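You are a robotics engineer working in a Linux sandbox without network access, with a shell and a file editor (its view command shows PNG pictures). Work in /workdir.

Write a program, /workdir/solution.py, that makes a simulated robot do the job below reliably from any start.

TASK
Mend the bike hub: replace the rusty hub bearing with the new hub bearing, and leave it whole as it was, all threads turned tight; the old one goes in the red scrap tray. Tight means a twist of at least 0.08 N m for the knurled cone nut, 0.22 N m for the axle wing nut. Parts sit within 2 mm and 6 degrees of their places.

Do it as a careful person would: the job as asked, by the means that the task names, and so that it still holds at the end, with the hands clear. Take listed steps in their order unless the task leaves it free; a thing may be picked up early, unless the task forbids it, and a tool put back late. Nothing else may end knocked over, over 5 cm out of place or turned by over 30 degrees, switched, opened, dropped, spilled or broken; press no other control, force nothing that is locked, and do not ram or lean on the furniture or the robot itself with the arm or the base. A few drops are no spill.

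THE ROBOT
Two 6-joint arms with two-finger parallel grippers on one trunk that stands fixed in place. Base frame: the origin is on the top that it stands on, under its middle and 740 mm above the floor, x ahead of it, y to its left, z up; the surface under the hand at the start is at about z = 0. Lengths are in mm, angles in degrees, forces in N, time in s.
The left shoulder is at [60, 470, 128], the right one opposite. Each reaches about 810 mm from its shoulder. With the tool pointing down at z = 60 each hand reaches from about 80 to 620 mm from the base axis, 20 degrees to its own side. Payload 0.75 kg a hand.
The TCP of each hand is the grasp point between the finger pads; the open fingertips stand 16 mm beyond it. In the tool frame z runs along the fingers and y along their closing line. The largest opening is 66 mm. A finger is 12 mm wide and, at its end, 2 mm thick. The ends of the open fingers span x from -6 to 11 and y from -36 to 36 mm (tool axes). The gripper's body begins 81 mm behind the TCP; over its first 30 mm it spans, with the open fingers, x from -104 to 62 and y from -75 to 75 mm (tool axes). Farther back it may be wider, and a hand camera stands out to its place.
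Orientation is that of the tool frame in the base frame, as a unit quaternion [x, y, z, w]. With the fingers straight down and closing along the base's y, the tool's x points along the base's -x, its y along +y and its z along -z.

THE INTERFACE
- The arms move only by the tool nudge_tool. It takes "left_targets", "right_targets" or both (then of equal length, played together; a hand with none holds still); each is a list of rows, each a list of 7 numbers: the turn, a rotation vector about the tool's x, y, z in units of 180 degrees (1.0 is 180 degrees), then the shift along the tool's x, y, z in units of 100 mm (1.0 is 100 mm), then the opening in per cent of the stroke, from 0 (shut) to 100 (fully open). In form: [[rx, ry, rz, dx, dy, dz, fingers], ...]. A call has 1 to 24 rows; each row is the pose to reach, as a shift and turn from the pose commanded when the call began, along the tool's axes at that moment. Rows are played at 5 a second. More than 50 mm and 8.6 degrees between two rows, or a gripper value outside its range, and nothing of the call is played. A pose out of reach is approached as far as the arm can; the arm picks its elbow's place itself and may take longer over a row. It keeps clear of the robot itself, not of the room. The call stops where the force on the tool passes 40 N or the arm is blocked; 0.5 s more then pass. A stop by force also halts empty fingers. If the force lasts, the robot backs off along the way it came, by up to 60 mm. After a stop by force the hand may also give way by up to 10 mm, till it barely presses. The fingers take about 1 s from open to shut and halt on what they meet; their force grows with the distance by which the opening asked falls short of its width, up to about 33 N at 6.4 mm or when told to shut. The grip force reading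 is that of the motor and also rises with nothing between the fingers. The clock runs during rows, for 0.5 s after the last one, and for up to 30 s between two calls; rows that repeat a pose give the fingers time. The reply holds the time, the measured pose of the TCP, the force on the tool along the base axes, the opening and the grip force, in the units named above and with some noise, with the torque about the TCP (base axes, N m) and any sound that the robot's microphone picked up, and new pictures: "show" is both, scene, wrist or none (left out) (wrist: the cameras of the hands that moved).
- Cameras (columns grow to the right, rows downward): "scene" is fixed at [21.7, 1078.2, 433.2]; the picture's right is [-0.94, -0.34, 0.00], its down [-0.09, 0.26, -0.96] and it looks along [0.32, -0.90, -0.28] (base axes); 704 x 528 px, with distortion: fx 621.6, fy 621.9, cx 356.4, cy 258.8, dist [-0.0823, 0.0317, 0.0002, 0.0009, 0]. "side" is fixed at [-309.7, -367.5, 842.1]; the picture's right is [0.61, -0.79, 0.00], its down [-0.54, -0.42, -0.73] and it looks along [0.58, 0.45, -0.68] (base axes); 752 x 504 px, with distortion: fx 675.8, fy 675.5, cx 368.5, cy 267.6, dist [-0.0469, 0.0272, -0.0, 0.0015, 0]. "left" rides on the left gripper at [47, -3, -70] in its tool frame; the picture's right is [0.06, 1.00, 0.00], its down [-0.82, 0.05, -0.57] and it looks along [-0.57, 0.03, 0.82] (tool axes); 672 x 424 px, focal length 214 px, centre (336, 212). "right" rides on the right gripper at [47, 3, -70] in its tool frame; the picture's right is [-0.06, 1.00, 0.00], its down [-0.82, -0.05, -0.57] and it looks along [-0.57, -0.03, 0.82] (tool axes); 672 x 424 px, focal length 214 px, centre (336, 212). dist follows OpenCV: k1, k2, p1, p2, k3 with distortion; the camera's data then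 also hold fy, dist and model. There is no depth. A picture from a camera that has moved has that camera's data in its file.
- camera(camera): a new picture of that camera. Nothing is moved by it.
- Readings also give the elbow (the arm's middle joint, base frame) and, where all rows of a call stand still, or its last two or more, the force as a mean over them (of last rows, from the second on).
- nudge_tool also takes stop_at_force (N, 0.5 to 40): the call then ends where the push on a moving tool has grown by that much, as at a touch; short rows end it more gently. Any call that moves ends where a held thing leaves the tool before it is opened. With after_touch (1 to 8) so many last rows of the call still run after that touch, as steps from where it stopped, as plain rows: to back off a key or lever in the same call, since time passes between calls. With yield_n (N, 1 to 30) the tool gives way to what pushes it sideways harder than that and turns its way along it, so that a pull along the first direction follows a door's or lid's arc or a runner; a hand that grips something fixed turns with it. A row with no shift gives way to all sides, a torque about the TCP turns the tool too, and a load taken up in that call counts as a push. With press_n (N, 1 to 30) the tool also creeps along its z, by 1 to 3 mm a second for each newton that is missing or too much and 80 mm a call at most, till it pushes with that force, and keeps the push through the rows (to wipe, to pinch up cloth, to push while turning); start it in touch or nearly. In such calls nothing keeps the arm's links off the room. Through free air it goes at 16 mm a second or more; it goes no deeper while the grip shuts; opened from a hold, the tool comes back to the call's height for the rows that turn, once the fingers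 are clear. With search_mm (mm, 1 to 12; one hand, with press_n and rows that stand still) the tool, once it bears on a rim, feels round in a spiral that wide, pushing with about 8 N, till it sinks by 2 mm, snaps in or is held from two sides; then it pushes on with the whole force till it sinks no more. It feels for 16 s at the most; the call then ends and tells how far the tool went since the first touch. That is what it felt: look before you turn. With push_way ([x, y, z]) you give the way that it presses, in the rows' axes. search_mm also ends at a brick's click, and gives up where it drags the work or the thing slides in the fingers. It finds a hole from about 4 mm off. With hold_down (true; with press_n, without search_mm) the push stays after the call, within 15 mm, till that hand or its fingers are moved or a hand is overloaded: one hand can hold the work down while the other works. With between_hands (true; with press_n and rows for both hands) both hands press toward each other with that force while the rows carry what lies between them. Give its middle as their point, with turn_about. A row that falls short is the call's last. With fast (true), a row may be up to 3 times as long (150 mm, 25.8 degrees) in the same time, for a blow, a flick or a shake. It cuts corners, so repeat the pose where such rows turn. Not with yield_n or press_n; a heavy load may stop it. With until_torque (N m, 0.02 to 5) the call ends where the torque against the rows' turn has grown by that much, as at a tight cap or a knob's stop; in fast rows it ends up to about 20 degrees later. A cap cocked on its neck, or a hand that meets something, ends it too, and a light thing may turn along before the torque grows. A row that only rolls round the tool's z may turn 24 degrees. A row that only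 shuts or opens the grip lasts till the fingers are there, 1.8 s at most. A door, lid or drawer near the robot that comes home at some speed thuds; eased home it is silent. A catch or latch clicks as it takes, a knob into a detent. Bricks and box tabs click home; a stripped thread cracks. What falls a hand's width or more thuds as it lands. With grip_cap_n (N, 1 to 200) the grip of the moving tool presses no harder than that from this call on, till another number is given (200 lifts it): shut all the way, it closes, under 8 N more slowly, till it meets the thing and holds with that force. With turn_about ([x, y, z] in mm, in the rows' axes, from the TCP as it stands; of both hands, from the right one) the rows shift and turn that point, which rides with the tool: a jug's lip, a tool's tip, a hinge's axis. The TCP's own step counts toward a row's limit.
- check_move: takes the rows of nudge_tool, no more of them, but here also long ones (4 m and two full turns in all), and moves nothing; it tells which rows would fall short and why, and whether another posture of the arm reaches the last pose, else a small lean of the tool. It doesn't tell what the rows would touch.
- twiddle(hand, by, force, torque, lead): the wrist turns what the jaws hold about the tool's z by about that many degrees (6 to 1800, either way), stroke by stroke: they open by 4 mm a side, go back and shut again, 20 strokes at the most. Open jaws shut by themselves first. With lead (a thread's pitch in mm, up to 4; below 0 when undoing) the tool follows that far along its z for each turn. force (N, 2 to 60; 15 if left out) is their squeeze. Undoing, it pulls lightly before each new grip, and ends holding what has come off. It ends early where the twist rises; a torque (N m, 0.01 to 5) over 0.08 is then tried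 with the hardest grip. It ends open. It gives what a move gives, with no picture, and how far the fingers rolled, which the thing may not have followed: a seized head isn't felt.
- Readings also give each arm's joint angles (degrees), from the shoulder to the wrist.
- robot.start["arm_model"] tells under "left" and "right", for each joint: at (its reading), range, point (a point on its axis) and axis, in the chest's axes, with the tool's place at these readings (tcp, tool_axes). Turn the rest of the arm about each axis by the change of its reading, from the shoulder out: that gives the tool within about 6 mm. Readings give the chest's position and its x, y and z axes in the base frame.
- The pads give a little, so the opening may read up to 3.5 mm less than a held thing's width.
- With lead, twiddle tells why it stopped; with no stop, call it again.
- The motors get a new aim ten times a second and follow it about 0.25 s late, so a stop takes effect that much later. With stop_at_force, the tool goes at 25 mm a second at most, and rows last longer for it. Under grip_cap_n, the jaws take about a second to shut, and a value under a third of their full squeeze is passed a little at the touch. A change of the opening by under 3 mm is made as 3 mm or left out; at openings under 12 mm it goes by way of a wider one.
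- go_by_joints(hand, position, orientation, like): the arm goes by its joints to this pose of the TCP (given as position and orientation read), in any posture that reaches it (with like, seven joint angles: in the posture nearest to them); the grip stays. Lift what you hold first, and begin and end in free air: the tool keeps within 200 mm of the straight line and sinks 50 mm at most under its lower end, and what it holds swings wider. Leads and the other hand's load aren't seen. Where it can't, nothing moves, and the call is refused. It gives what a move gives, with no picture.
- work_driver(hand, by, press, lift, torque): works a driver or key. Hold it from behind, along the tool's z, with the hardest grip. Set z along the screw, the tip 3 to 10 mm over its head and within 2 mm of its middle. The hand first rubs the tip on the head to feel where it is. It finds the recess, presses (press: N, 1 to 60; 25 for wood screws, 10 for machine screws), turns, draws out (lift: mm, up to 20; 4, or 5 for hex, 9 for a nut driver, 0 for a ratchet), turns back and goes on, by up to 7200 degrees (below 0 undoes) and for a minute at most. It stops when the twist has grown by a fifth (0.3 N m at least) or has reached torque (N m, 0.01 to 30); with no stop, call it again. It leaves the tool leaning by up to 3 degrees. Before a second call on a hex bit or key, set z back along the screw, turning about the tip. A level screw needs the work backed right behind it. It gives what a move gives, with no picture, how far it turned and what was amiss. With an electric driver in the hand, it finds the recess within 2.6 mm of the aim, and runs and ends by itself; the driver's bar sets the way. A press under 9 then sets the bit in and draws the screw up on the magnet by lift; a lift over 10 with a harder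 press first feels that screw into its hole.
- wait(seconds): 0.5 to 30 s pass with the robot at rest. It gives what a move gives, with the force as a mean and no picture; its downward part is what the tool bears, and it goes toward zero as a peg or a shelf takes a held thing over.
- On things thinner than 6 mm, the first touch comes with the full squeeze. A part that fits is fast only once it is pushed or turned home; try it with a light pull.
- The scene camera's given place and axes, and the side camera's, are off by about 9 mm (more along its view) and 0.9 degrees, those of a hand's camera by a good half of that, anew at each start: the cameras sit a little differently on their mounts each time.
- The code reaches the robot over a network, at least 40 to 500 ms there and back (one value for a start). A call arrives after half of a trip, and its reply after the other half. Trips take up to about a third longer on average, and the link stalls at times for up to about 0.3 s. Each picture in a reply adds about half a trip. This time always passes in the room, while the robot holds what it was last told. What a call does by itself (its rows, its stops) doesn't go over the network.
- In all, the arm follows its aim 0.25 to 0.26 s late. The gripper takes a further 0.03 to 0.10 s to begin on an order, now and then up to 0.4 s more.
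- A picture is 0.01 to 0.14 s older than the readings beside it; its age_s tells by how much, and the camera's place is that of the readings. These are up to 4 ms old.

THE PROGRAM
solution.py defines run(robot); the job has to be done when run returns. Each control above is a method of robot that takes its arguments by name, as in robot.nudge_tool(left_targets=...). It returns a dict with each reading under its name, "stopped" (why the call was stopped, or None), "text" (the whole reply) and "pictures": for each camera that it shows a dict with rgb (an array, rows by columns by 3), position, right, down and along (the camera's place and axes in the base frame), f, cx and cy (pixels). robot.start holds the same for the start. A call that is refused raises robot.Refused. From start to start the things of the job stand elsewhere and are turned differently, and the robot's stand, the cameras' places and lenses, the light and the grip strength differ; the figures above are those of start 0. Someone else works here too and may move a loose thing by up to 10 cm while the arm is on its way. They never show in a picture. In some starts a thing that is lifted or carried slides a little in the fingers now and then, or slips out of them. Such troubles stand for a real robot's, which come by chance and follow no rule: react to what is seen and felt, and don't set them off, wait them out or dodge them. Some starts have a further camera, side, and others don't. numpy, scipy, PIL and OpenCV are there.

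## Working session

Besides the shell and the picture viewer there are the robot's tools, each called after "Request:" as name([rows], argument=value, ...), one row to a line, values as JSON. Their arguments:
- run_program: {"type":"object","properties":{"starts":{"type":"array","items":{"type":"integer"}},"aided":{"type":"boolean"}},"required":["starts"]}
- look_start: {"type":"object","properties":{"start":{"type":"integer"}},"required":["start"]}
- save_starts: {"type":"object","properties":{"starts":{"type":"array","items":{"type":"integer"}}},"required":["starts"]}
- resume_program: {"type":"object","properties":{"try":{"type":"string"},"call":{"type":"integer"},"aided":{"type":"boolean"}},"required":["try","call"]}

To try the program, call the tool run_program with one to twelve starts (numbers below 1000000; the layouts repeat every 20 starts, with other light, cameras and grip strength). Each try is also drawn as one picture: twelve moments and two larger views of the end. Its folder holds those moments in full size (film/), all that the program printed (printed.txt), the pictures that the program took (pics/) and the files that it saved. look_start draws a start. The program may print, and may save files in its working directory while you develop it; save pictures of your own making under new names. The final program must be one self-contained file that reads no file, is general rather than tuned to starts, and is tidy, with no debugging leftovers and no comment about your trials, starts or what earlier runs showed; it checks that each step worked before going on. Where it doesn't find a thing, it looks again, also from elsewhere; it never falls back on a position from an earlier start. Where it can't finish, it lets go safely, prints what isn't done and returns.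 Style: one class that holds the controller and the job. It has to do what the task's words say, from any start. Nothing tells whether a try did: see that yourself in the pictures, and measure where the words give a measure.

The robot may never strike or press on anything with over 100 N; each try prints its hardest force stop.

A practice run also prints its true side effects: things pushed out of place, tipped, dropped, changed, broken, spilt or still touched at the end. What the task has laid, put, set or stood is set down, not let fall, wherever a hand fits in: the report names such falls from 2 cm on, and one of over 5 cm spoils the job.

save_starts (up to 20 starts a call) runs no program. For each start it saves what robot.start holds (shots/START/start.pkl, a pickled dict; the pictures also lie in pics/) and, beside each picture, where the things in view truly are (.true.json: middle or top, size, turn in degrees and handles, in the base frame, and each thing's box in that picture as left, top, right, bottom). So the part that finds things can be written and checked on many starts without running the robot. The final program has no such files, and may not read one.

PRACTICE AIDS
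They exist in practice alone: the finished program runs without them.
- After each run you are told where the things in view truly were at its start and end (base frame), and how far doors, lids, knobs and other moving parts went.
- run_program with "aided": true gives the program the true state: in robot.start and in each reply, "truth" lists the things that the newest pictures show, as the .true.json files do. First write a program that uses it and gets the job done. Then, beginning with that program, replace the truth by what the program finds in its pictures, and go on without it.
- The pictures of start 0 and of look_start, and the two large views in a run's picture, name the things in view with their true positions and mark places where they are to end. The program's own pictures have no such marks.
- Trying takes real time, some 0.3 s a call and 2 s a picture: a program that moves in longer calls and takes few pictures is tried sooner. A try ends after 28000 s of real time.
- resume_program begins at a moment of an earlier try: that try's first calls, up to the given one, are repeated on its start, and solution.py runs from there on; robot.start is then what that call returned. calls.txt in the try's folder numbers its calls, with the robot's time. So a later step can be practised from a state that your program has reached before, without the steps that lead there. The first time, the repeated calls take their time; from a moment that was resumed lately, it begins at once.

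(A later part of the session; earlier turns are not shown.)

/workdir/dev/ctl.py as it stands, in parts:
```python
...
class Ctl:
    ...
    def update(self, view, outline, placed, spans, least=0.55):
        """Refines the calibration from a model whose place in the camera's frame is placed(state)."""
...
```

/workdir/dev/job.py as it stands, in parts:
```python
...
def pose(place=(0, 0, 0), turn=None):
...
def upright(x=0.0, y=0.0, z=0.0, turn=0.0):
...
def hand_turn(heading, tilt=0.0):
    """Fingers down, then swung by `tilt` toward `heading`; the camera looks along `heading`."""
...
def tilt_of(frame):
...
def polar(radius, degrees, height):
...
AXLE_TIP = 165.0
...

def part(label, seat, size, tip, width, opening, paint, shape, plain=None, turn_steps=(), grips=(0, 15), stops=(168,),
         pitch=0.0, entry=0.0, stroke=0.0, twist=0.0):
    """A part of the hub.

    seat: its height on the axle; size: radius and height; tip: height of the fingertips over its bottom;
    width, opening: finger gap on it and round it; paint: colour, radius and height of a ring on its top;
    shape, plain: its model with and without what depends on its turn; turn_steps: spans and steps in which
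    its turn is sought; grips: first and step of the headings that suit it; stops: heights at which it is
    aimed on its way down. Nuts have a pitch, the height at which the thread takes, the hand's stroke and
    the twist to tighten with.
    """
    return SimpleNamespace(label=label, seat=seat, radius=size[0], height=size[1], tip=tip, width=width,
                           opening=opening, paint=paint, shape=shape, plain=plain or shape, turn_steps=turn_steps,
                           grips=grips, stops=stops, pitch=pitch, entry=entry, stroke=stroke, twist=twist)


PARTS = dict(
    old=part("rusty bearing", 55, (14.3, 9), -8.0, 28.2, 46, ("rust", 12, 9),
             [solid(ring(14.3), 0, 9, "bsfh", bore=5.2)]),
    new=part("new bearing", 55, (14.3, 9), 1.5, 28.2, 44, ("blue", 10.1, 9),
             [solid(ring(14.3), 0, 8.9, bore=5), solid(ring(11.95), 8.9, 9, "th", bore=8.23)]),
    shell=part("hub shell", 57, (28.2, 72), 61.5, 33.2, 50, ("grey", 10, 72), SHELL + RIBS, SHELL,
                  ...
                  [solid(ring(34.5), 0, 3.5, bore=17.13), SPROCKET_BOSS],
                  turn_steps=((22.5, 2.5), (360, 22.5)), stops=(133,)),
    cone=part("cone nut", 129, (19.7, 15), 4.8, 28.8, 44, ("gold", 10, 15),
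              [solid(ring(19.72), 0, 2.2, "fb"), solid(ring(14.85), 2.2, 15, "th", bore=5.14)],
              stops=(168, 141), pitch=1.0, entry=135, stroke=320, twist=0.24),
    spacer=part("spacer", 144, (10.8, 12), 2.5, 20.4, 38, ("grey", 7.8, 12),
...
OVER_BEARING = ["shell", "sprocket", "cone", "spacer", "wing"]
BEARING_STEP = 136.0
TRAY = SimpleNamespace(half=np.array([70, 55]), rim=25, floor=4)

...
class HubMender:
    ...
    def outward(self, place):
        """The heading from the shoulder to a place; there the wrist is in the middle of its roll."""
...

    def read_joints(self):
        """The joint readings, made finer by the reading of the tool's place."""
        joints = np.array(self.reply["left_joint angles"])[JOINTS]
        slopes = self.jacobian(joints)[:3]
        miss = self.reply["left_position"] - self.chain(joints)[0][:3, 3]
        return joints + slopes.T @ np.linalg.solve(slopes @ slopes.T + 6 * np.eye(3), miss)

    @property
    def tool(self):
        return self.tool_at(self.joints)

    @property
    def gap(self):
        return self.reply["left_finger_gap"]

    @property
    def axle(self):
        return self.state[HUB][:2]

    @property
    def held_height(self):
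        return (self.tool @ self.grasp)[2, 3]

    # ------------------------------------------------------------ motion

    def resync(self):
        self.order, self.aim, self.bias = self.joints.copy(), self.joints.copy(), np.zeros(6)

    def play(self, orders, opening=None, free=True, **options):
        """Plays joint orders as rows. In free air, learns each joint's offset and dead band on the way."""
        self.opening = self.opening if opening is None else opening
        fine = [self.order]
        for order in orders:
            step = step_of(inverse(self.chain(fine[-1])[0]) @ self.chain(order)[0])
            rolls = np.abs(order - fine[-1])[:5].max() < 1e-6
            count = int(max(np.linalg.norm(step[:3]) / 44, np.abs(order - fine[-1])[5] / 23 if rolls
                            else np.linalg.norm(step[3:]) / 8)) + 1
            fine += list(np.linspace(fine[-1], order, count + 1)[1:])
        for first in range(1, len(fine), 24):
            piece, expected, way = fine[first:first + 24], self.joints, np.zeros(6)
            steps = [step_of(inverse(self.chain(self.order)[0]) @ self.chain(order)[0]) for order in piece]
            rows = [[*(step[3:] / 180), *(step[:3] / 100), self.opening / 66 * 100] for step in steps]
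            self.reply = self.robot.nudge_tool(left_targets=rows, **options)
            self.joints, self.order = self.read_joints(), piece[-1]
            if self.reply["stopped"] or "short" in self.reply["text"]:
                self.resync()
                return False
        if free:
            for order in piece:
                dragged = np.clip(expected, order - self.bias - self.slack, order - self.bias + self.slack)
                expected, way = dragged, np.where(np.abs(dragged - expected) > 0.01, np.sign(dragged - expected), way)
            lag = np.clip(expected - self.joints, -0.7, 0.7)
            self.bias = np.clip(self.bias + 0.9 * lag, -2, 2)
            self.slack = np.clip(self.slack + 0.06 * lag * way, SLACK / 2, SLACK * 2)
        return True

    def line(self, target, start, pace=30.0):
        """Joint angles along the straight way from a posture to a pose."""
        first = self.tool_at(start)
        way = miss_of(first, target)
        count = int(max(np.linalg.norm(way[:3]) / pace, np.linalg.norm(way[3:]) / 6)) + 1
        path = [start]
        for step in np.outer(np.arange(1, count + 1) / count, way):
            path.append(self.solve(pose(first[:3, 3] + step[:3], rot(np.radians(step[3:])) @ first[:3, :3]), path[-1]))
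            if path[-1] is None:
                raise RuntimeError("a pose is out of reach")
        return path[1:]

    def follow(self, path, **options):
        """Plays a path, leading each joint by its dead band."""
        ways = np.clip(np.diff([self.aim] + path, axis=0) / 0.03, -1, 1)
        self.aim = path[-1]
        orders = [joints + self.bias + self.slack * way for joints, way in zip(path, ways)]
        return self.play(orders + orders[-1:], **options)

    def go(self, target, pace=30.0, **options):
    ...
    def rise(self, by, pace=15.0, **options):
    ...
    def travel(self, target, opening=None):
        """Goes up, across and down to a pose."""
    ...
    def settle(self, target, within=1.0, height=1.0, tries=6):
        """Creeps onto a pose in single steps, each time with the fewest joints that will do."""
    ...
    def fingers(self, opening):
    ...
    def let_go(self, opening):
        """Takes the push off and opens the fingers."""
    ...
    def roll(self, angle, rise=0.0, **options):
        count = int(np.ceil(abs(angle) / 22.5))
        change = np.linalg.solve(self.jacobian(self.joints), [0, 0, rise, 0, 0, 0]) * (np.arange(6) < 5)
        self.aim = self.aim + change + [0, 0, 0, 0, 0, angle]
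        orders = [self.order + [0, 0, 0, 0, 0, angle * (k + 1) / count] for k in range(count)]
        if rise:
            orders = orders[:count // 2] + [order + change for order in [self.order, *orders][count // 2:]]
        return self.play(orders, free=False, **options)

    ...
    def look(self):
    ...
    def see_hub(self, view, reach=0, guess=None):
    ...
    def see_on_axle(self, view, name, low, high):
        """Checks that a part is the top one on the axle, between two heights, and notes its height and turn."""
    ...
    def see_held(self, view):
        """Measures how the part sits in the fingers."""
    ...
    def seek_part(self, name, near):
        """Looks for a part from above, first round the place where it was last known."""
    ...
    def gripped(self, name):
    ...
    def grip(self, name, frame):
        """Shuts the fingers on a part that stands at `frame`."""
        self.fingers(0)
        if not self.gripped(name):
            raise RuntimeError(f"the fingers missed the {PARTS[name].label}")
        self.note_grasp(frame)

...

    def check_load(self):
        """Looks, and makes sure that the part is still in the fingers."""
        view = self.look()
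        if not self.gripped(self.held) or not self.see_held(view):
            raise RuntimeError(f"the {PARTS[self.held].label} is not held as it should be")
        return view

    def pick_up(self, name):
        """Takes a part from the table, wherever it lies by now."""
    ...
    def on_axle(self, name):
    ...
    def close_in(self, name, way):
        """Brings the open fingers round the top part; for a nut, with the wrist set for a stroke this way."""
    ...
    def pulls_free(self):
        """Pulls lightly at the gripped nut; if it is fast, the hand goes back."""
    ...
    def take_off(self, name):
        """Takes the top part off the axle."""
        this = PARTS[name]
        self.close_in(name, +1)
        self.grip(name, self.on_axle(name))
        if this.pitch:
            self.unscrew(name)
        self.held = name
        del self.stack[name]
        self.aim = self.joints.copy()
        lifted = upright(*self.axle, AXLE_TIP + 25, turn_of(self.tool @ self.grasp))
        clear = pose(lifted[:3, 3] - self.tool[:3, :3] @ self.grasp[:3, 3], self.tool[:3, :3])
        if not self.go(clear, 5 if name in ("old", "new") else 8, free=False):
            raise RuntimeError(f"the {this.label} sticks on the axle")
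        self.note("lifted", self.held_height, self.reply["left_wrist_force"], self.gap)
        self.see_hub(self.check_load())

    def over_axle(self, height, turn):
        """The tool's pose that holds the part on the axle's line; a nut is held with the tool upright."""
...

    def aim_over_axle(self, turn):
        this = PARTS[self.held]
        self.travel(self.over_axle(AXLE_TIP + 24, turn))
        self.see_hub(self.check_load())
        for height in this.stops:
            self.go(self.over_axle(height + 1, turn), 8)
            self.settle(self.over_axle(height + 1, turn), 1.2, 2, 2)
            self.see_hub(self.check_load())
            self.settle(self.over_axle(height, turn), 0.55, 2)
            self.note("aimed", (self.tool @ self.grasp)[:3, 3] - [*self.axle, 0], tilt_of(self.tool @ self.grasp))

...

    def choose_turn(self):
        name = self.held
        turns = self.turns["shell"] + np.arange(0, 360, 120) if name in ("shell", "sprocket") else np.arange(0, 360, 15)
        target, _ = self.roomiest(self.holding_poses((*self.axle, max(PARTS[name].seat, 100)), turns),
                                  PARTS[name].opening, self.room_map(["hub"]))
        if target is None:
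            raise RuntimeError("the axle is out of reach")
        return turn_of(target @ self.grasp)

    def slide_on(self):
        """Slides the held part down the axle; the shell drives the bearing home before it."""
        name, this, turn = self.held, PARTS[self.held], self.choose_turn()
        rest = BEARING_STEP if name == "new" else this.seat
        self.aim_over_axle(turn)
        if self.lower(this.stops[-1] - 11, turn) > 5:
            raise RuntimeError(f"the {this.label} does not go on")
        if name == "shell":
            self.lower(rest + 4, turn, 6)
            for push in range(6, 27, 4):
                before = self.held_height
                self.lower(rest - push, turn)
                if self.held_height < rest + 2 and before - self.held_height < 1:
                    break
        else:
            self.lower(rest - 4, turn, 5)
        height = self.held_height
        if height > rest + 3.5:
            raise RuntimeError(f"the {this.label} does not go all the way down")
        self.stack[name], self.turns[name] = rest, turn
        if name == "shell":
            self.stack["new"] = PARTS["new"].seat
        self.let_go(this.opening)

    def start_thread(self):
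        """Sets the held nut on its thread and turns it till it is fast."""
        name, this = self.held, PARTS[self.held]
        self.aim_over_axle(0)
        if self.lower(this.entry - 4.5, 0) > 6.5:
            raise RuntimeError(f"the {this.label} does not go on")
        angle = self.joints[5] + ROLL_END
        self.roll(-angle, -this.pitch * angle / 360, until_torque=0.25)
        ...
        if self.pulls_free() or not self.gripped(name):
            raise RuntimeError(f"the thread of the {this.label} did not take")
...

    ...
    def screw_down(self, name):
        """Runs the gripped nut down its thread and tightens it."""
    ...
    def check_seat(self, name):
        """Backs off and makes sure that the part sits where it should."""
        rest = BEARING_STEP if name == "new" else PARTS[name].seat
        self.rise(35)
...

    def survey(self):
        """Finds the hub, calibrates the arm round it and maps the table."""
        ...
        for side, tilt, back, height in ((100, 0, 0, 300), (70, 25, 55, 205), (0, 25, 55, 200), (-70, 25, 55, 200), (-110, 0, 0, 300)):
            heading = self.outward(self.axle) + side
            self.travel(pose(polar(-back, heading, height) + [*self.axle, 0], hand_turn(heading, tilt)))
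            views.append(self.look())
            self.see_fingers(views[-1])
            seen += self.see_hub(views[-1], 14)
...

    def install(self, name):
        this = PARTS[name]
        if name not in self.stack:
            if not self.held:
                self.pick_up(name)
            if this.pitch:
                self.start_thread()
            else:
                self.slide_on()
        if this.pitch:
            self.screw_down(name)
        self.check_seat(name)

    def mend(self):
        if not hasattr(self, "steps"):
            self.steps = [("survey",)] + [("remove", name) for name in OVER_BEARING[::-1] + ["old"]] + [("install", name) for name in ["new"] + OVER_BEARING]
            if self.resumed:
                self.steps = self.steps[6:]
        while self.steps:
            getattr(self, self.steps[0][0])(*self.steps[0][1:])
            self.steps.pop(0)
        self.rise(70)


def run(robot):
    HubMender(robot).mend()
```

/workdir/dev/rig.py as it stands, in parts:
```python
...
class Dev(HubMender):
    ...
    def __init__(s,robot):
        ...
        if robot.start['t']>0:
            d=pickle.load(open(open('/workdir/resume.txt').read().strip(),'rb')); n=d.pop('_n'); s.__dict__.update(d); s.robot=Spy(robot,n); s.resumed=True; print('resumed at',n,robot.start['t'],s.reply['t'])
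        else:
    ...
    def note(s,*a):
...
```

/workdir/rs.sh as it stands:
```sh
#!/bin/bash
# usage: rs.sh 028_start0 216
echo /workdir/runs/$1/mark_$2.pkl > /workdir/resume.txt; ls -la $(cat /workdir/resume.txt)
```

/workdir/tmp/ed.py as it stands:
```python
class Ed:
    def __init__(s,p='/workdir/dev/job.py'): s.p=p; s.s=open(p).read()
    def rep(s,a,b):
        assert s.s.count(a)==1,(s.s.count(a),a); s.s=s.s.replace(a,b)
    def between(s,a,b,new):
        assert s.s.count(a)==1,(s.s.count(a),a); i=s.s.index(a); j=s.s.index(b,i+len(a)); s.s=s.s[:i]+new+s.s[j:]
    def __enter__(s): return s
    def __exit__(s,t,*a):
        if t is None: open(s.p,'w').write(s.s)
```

View /workdir/tmp/a.png

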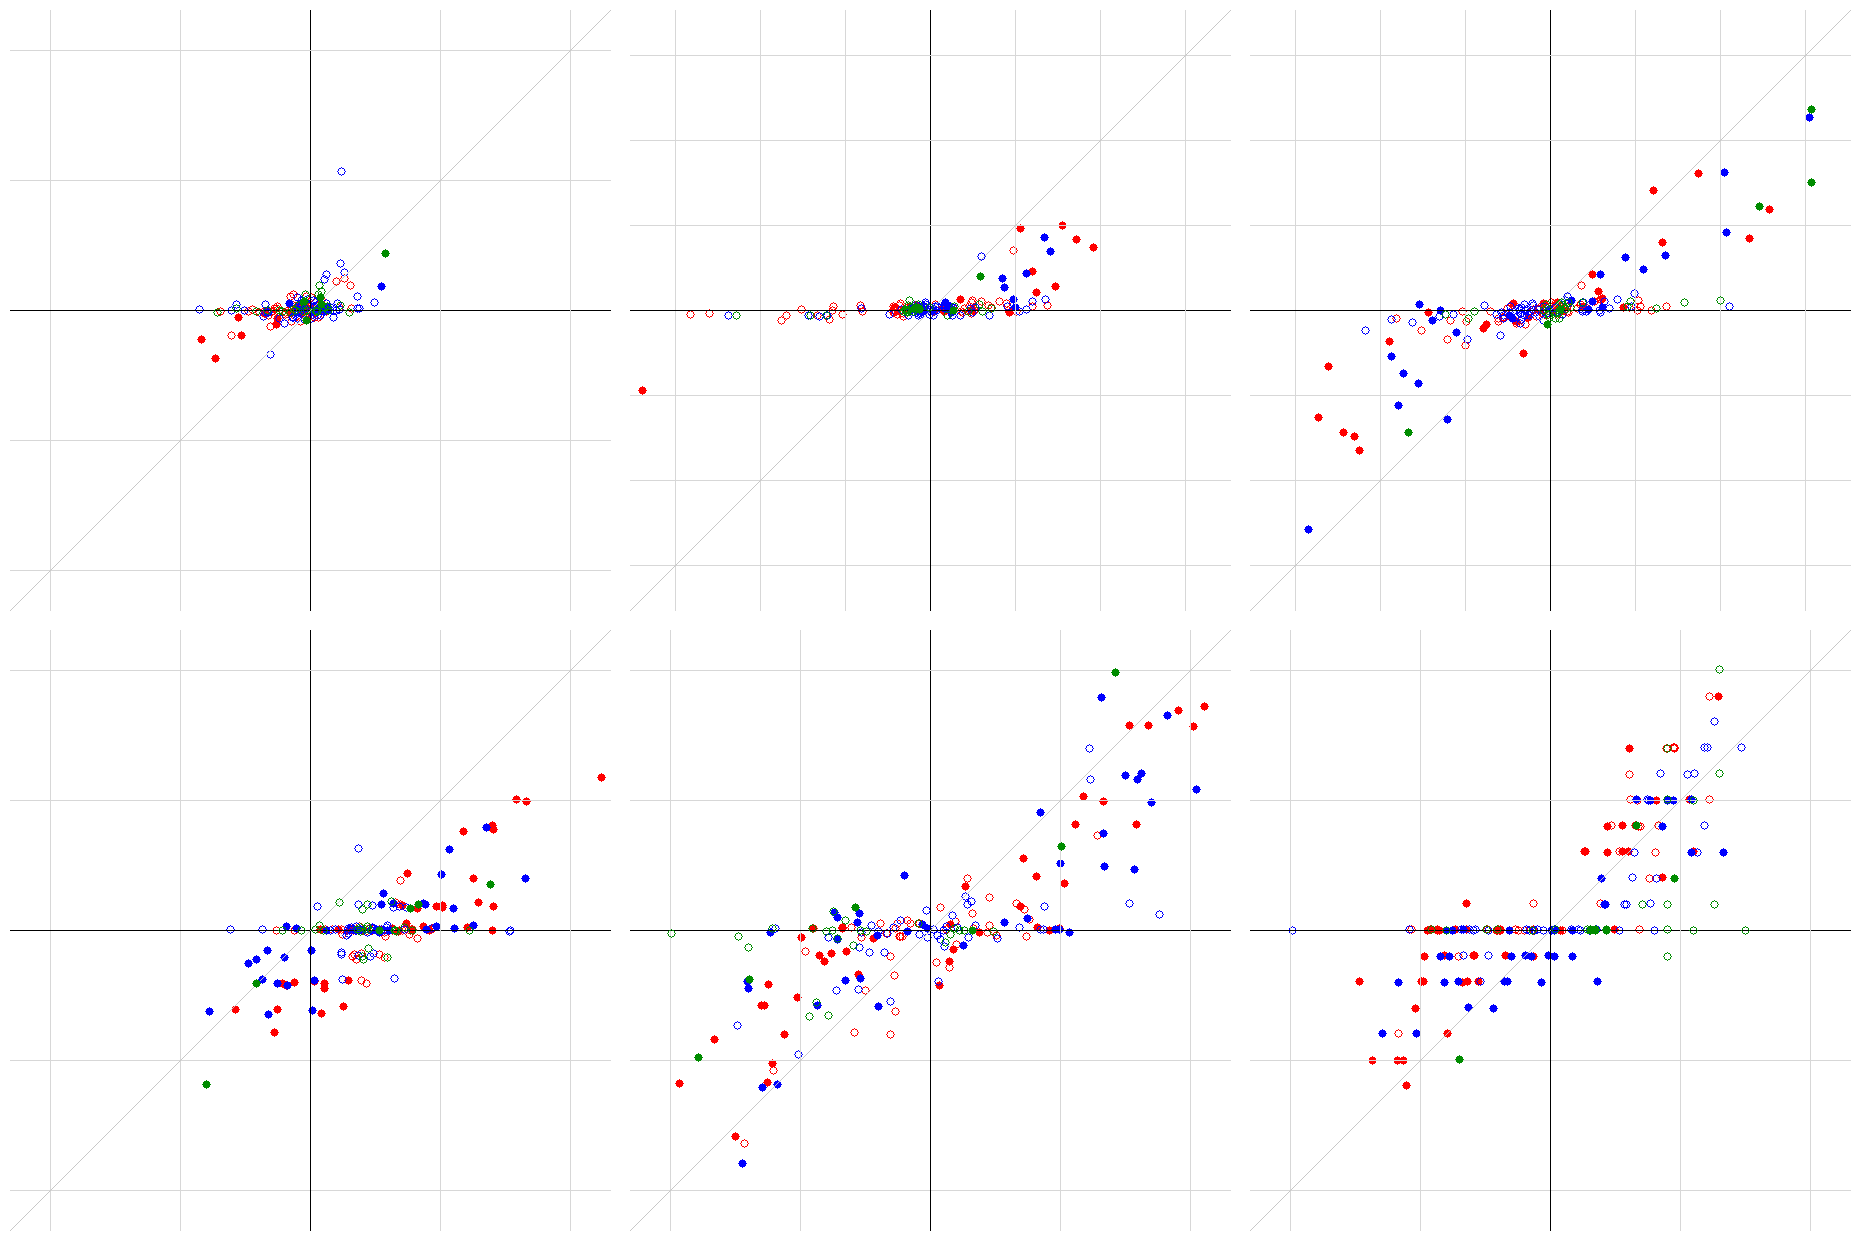

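```bash
cd /workdir; python3 - <<'E'
import sys; sys.path.insert(0,'/workdir/tmp')
from ed import Ed
with Ed() as e:
    e.between('    def aim_over_axle(self','    def choose_turn(','''    @property
    def off_axle(self):
        return (self.tool @ self.grasp)[:2, 3] - self.axle

    def aim(self, height, turn):
        """Brings the held part to a height on the axle's line, checked by sight."""
        self.go(self.over_axle(height + 2, turn), 8)
        self.settle(self.over_axle(height + 2, turn), 1.5, 2.5, 2)
        self.see_hub(self.check_load())
        self.settle(self.over_axle(height, turn), 0.7, 2, 4)
        self.note("aimed", self.off_axle, self.held_height, tilt_of(self.tool @ self.grasp))

    def feel_down(self, height, turn, patience=7):
        """Lowers the held part to a height in short steps, steering it back to the axle's line each time.

        If it is blocked though centred, it feels round in a spiral, as long as its patience lasts.
        """
        blocked, tries = False, 0
        for _ in range(10 + 2 * patience):
            before = self.held_height
            aside = polar(0.9 * np.sqrt(tries), 137.5 * tries, 0)
            steer = aside + (aside - [*self.off_axle, 0]) * (1.0 if blocked else 0.2)
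            self.aimed = self.joints.copy()
            self.go(pose(steer) @ self.over_axle(before - 3.5, turn + 4 * np.sin(2 * tries)), 4, free=False)
            self.note("feel", self.off_axle, self.held_height, self.reply["left_wrist_force"], self.gap, tries)
            self.check_grip()
            if self.held_height < height:
                return True
            was_blocked, blocked = blocked, before - self.held_height < 0.8
            tries += blocked and was_blocked and np.linalg.norm(self.off_axle - aside[:2]) < 0.8
            if tries > patience:
                break
        return False

    def lower(self, height, turn, pace=4.0):
        """Lowers the held part along the axle toward a height."""
        self.go(self.over_axle(height, turn), pace, free=False)
        self.note("lower", height, self.off_axle, self.held_height, self.reply["left_wrist_force"], self.gap)
        self.check_grip()

    def enter(self, turn):
        """Brings the held part onto the axle, past each shoulder that could catch it."""
        this = PARTS[self.held]
        self.travel(self.over_axle(AXLE_TIP + 24, turn))
        self.see_hub(self.check_load())
        for shoulder in this.shoulders:
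            self.aim(shoulder + 3, turn)
            if shoulder - 4 < this.entry:
                self.feel_down(this.entry - 1, turn, 0)
            elif not self.feel_down(shoulder - 4, turn):
                raise RuntimeError(f"the {this.label} does not go on")

''')
    e.between('        self.aim_over_axle(turn)\n','        if name == "shell":\n            self.lower(rest + 4','        self.enter(turn)\n')
    e.rep('''        self.aim_over_axle(0)
        if self.lower(this.entry - 4.5, 0) > 6.5:
''','''        self.enter(0)
        if self.held_height > this.entry + 2.5:
''')
    e.rep("grips=(0, 15), stops=(168,),","grips=(0, 15), shoulders=(165,),")
    e.rep("stops=stops","shoulders=shoulders"); e.rep("stops=(133,)","shoulders=(129,)"); e.rep("stops=(168, 141)","shoulders=(165, 138)")
    e.rep("""stops: heights at which it is
    aimed on its way down.""","""shoulders: heights at which it may
    catch on its way down.""")
    e.rep('''    def check_load(self):
        """Looks, and makes sure that the part is still in the fingers."""
        view = self.look()
        if not self.gripped(self.held) or not self.see_held(view):
''','''    def check_grip(self):
        if not self.gripped(self.held):
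            raise RuntimeError(f"the {PARTS[self.held].label} slipped out")

    def check_load(self):
        """Looks, and makes sure that the part is still in the fingers."""
        view = self.look()
        self.check_grip()
        if not self.see_held(view):
''')
    e.rep('''        if not self.gripped(name):
            raise RuntimeError(f"the {PARTS[name].label} slipped out")
        if self.tool''','''        self.check_grip()
        if self.tool''')
    e.s=e.s.replace("self.aim =","self.aimed =").replace("self.aim,","self.aimed,").replace("[self.aim]","[self.aimed]").replace("self.aim +","self.aimed +")
    e.between('    def install(self','def run(robot)','''    def install(self, name):
        this = PARTS[name]
        if name in self.stack and self.stack[name] > max(this.entry, this.rest) + 3:
            self.take_off(name)
        if name not in self.stack:
            if not self.held:
                self.pick_up(name)
            if this.pitch:
                self.start_thread()
            else:
                self.slide_on()
        elif this.pitch:
            self.close_in(name, -1)
            self.grip(name, self.on_axle(name))
        if this.pitch:
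            self.screw_down(name)
        self.check_seat(name)

    def locate(self, name):
        """Finds a lost part, on the axle or on the table."""
        self.stack.pop(name, None)
        self.loose.pop(name, None)
        near = self.tool[:2, 3]
        for side in (0, 70):
            view = self.look_at_hub(side, 25, 55, 215)
            self.see_hub(view, 4)
            height = self.see_on_axle(view, name, PARTS[name].seat, AXLE_TIP)
            if height is not None:
                self.stack[name] = max(height, PARTS[name].seat)
                return
        self.seek_part(name, near)

    def recover(self, name):
        """After a failed step: gets the hand clear and finds out where the part is."""
        if self.held and self.gripped(name):
            threaded = np.linalg.norm(self.off_axle) < 10 and self.held_height < AXLE_TIP + 5
            if not threaded:
                self.rise(30)
                return
            if not PARTS[name].pitch or self.pulls_free():
                self.draw_off()
                return
        self.let_go(max(PARTS[name].opening, self.gap))
        self.rise(40)
        self.locate(name)

    def attempt(self, step, name):
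        for tries_left in range(6, -1, -1):
            try:
                if tries_left < 6 and name:
                    self.recover(name)
                return step(name) if name else step()
            except (RuntimeError, self.robot.Refused) as trouble:
                self.note("TROUBLE", name, trouble)
                if not tries_left:
                    raise

    def mend(self):
        if not hasattr(self, "steps"):
            self.steps = [("survey", None)] + [("remove", name) for name in OVER_BEARING[::-1] + ["old"]] + [("install", name) for name in ["new"] + OVER_BEARING]
        while self.steps:
            self.attempt(getattr(self, self.steps[0][0]), self.steps[0][1])
            self.steps.pop(0)
        self.rise(70)


''')
    e.rep('''        self.aimed = self.joints.copy()
        lifted = upright(*self.axle, AXLE_TIP + 25''','''        self.draw_off()

    def draw_off(self):
        """Draws the held part up the axle and off."""
        name = self.held
        self.aimed = self.joints.copy()
        lifted = upright(*self.axle, AXLE_TIP + 25''')
    e.rep('''raise RuntimeError(f"the {this.label} sticks on the axle")''','''raise RuntimeError(f"the {PARTS[name].label} did not come off the axle")''')
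    e.rep('''            heading = self.outward(self.axle) + side
            self.travel(pose(polar(-back, heading, height) + [*self.axle, 0], hand_turn(heading, tilt)))
            views.append(self.look())
''','''            views.append(self.look_at_hub(side, tilt, back, height))
''')
    e.rep('''    def survey(self):''','''    def look_at_hub(self, side, tilt, back, height):
        heading = self.outward(self.axle) + side
        self.travel(pose(polar(-back, heading, height) + [*self.axle, 0], hand_turn(heading, tilt)), 66)
        return self.look()

    def survey(self):''')
    e.rep("pitch=0.0, entry=0.0, stroke=0.0, twist=0.0):","rest=None, pitch=0.0, entry=0.0, stroke=0.0, twist=0.0):")
    e.rep("shoulders=shoulders,","shoulders=shoulders, rest=rest or seat,")
    e.rep('''"th", bore=8.23)]),''','''"th", bore=8.23)], rest=136),''')
    e.rep("BEARING_STEP = 136.0\n","")
    e.rep('''rest = BEARING_STEP if name == "new" else this.seat''','rest = this.rest')
    e.rep('''rest = BEARING_STEP if name == "new" else PARTS[name].seat''','rest = PARTS[name].rest')
with Ed('/workdir/dev/rig.py') as e:
    e.rep("s.__dict__.update(d); s.robot","d.setdefault('aimed',d.pop('aim',None)); s.__dict__.update(d); s.robot")
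E
grep -n "self.aim\b" dev/job.py; ./rs.sh 030_start0 281
```

```text
1240:            self.aim(shoulder + 3, turn)
-rw-r--r-- 1 agent agent 100796 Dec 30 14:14 /workdir/runs/030_start0/mark_281.pkl
```

Request:
resume_program(try="030_start0", call=281)

```text
start 0: the program ran to its end; ended at 1107 s after 348 calls; force stops 0; side effects: none; picture: runs/031_start0/film.png
truly, at the start (base frame, mm): new hub bearing middle [209.0, 139.0, 5.0], turned 115.0 degrees; flanged hub shell middle [260.0, 100.0, 93.0], turned -90.0 degrees; three-lug sprocket middle [260.0, 100.0, 123.0], turned -90.0 degrees; axle spacer middle [260.0, 100.0, 150.0], turned -90.0 degrees; knurled cone nut middle [260.0, 100.0, 137.0], turned -90.0 degrees; axle wing nut middle [260.0, 100.0, 166.0], turned -90.0 degrees; scrap top [255.0, -190.0, 4.0], turned -90.0 degrees; red scrap tray middle [255.0, -190.0, 13.0], turned -90.0 degrees; bike hub leaflet middle [572.0, 400.0, 133.0], turned -104.0 degrees
truly, at the end (base frame, mm): new hub bearing middle [260.0, 100.0, 60.0], turned -123.0 degrees; flanged hub shell middle [260.0, 100.0, 93.0], turned -89.0 degrees; three-lug sprocket middle [261.0, 99.0, 123.0], turned -89.0 degrees; axle spacer middle [260.0, 100.0, 150.0], turned -90.0 degrees; knurled cone nut middle [260.0, 100.0, 137.0], turned -26.0 degrees; axle wing nut middle [260.0, 100.0, 166.0], turned 50.0 degrees; rusty hub bearing middle [254.0, -184.0, 9.0], turned -150.0 degrees; scrap top [255.0, -190.0, 4.0], turned -90.0 degrees; red scrap tray middle [255.0, -190.0, 13.0], turned -90.0 degrees
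resumed at 281 482.2 482.2
done
```

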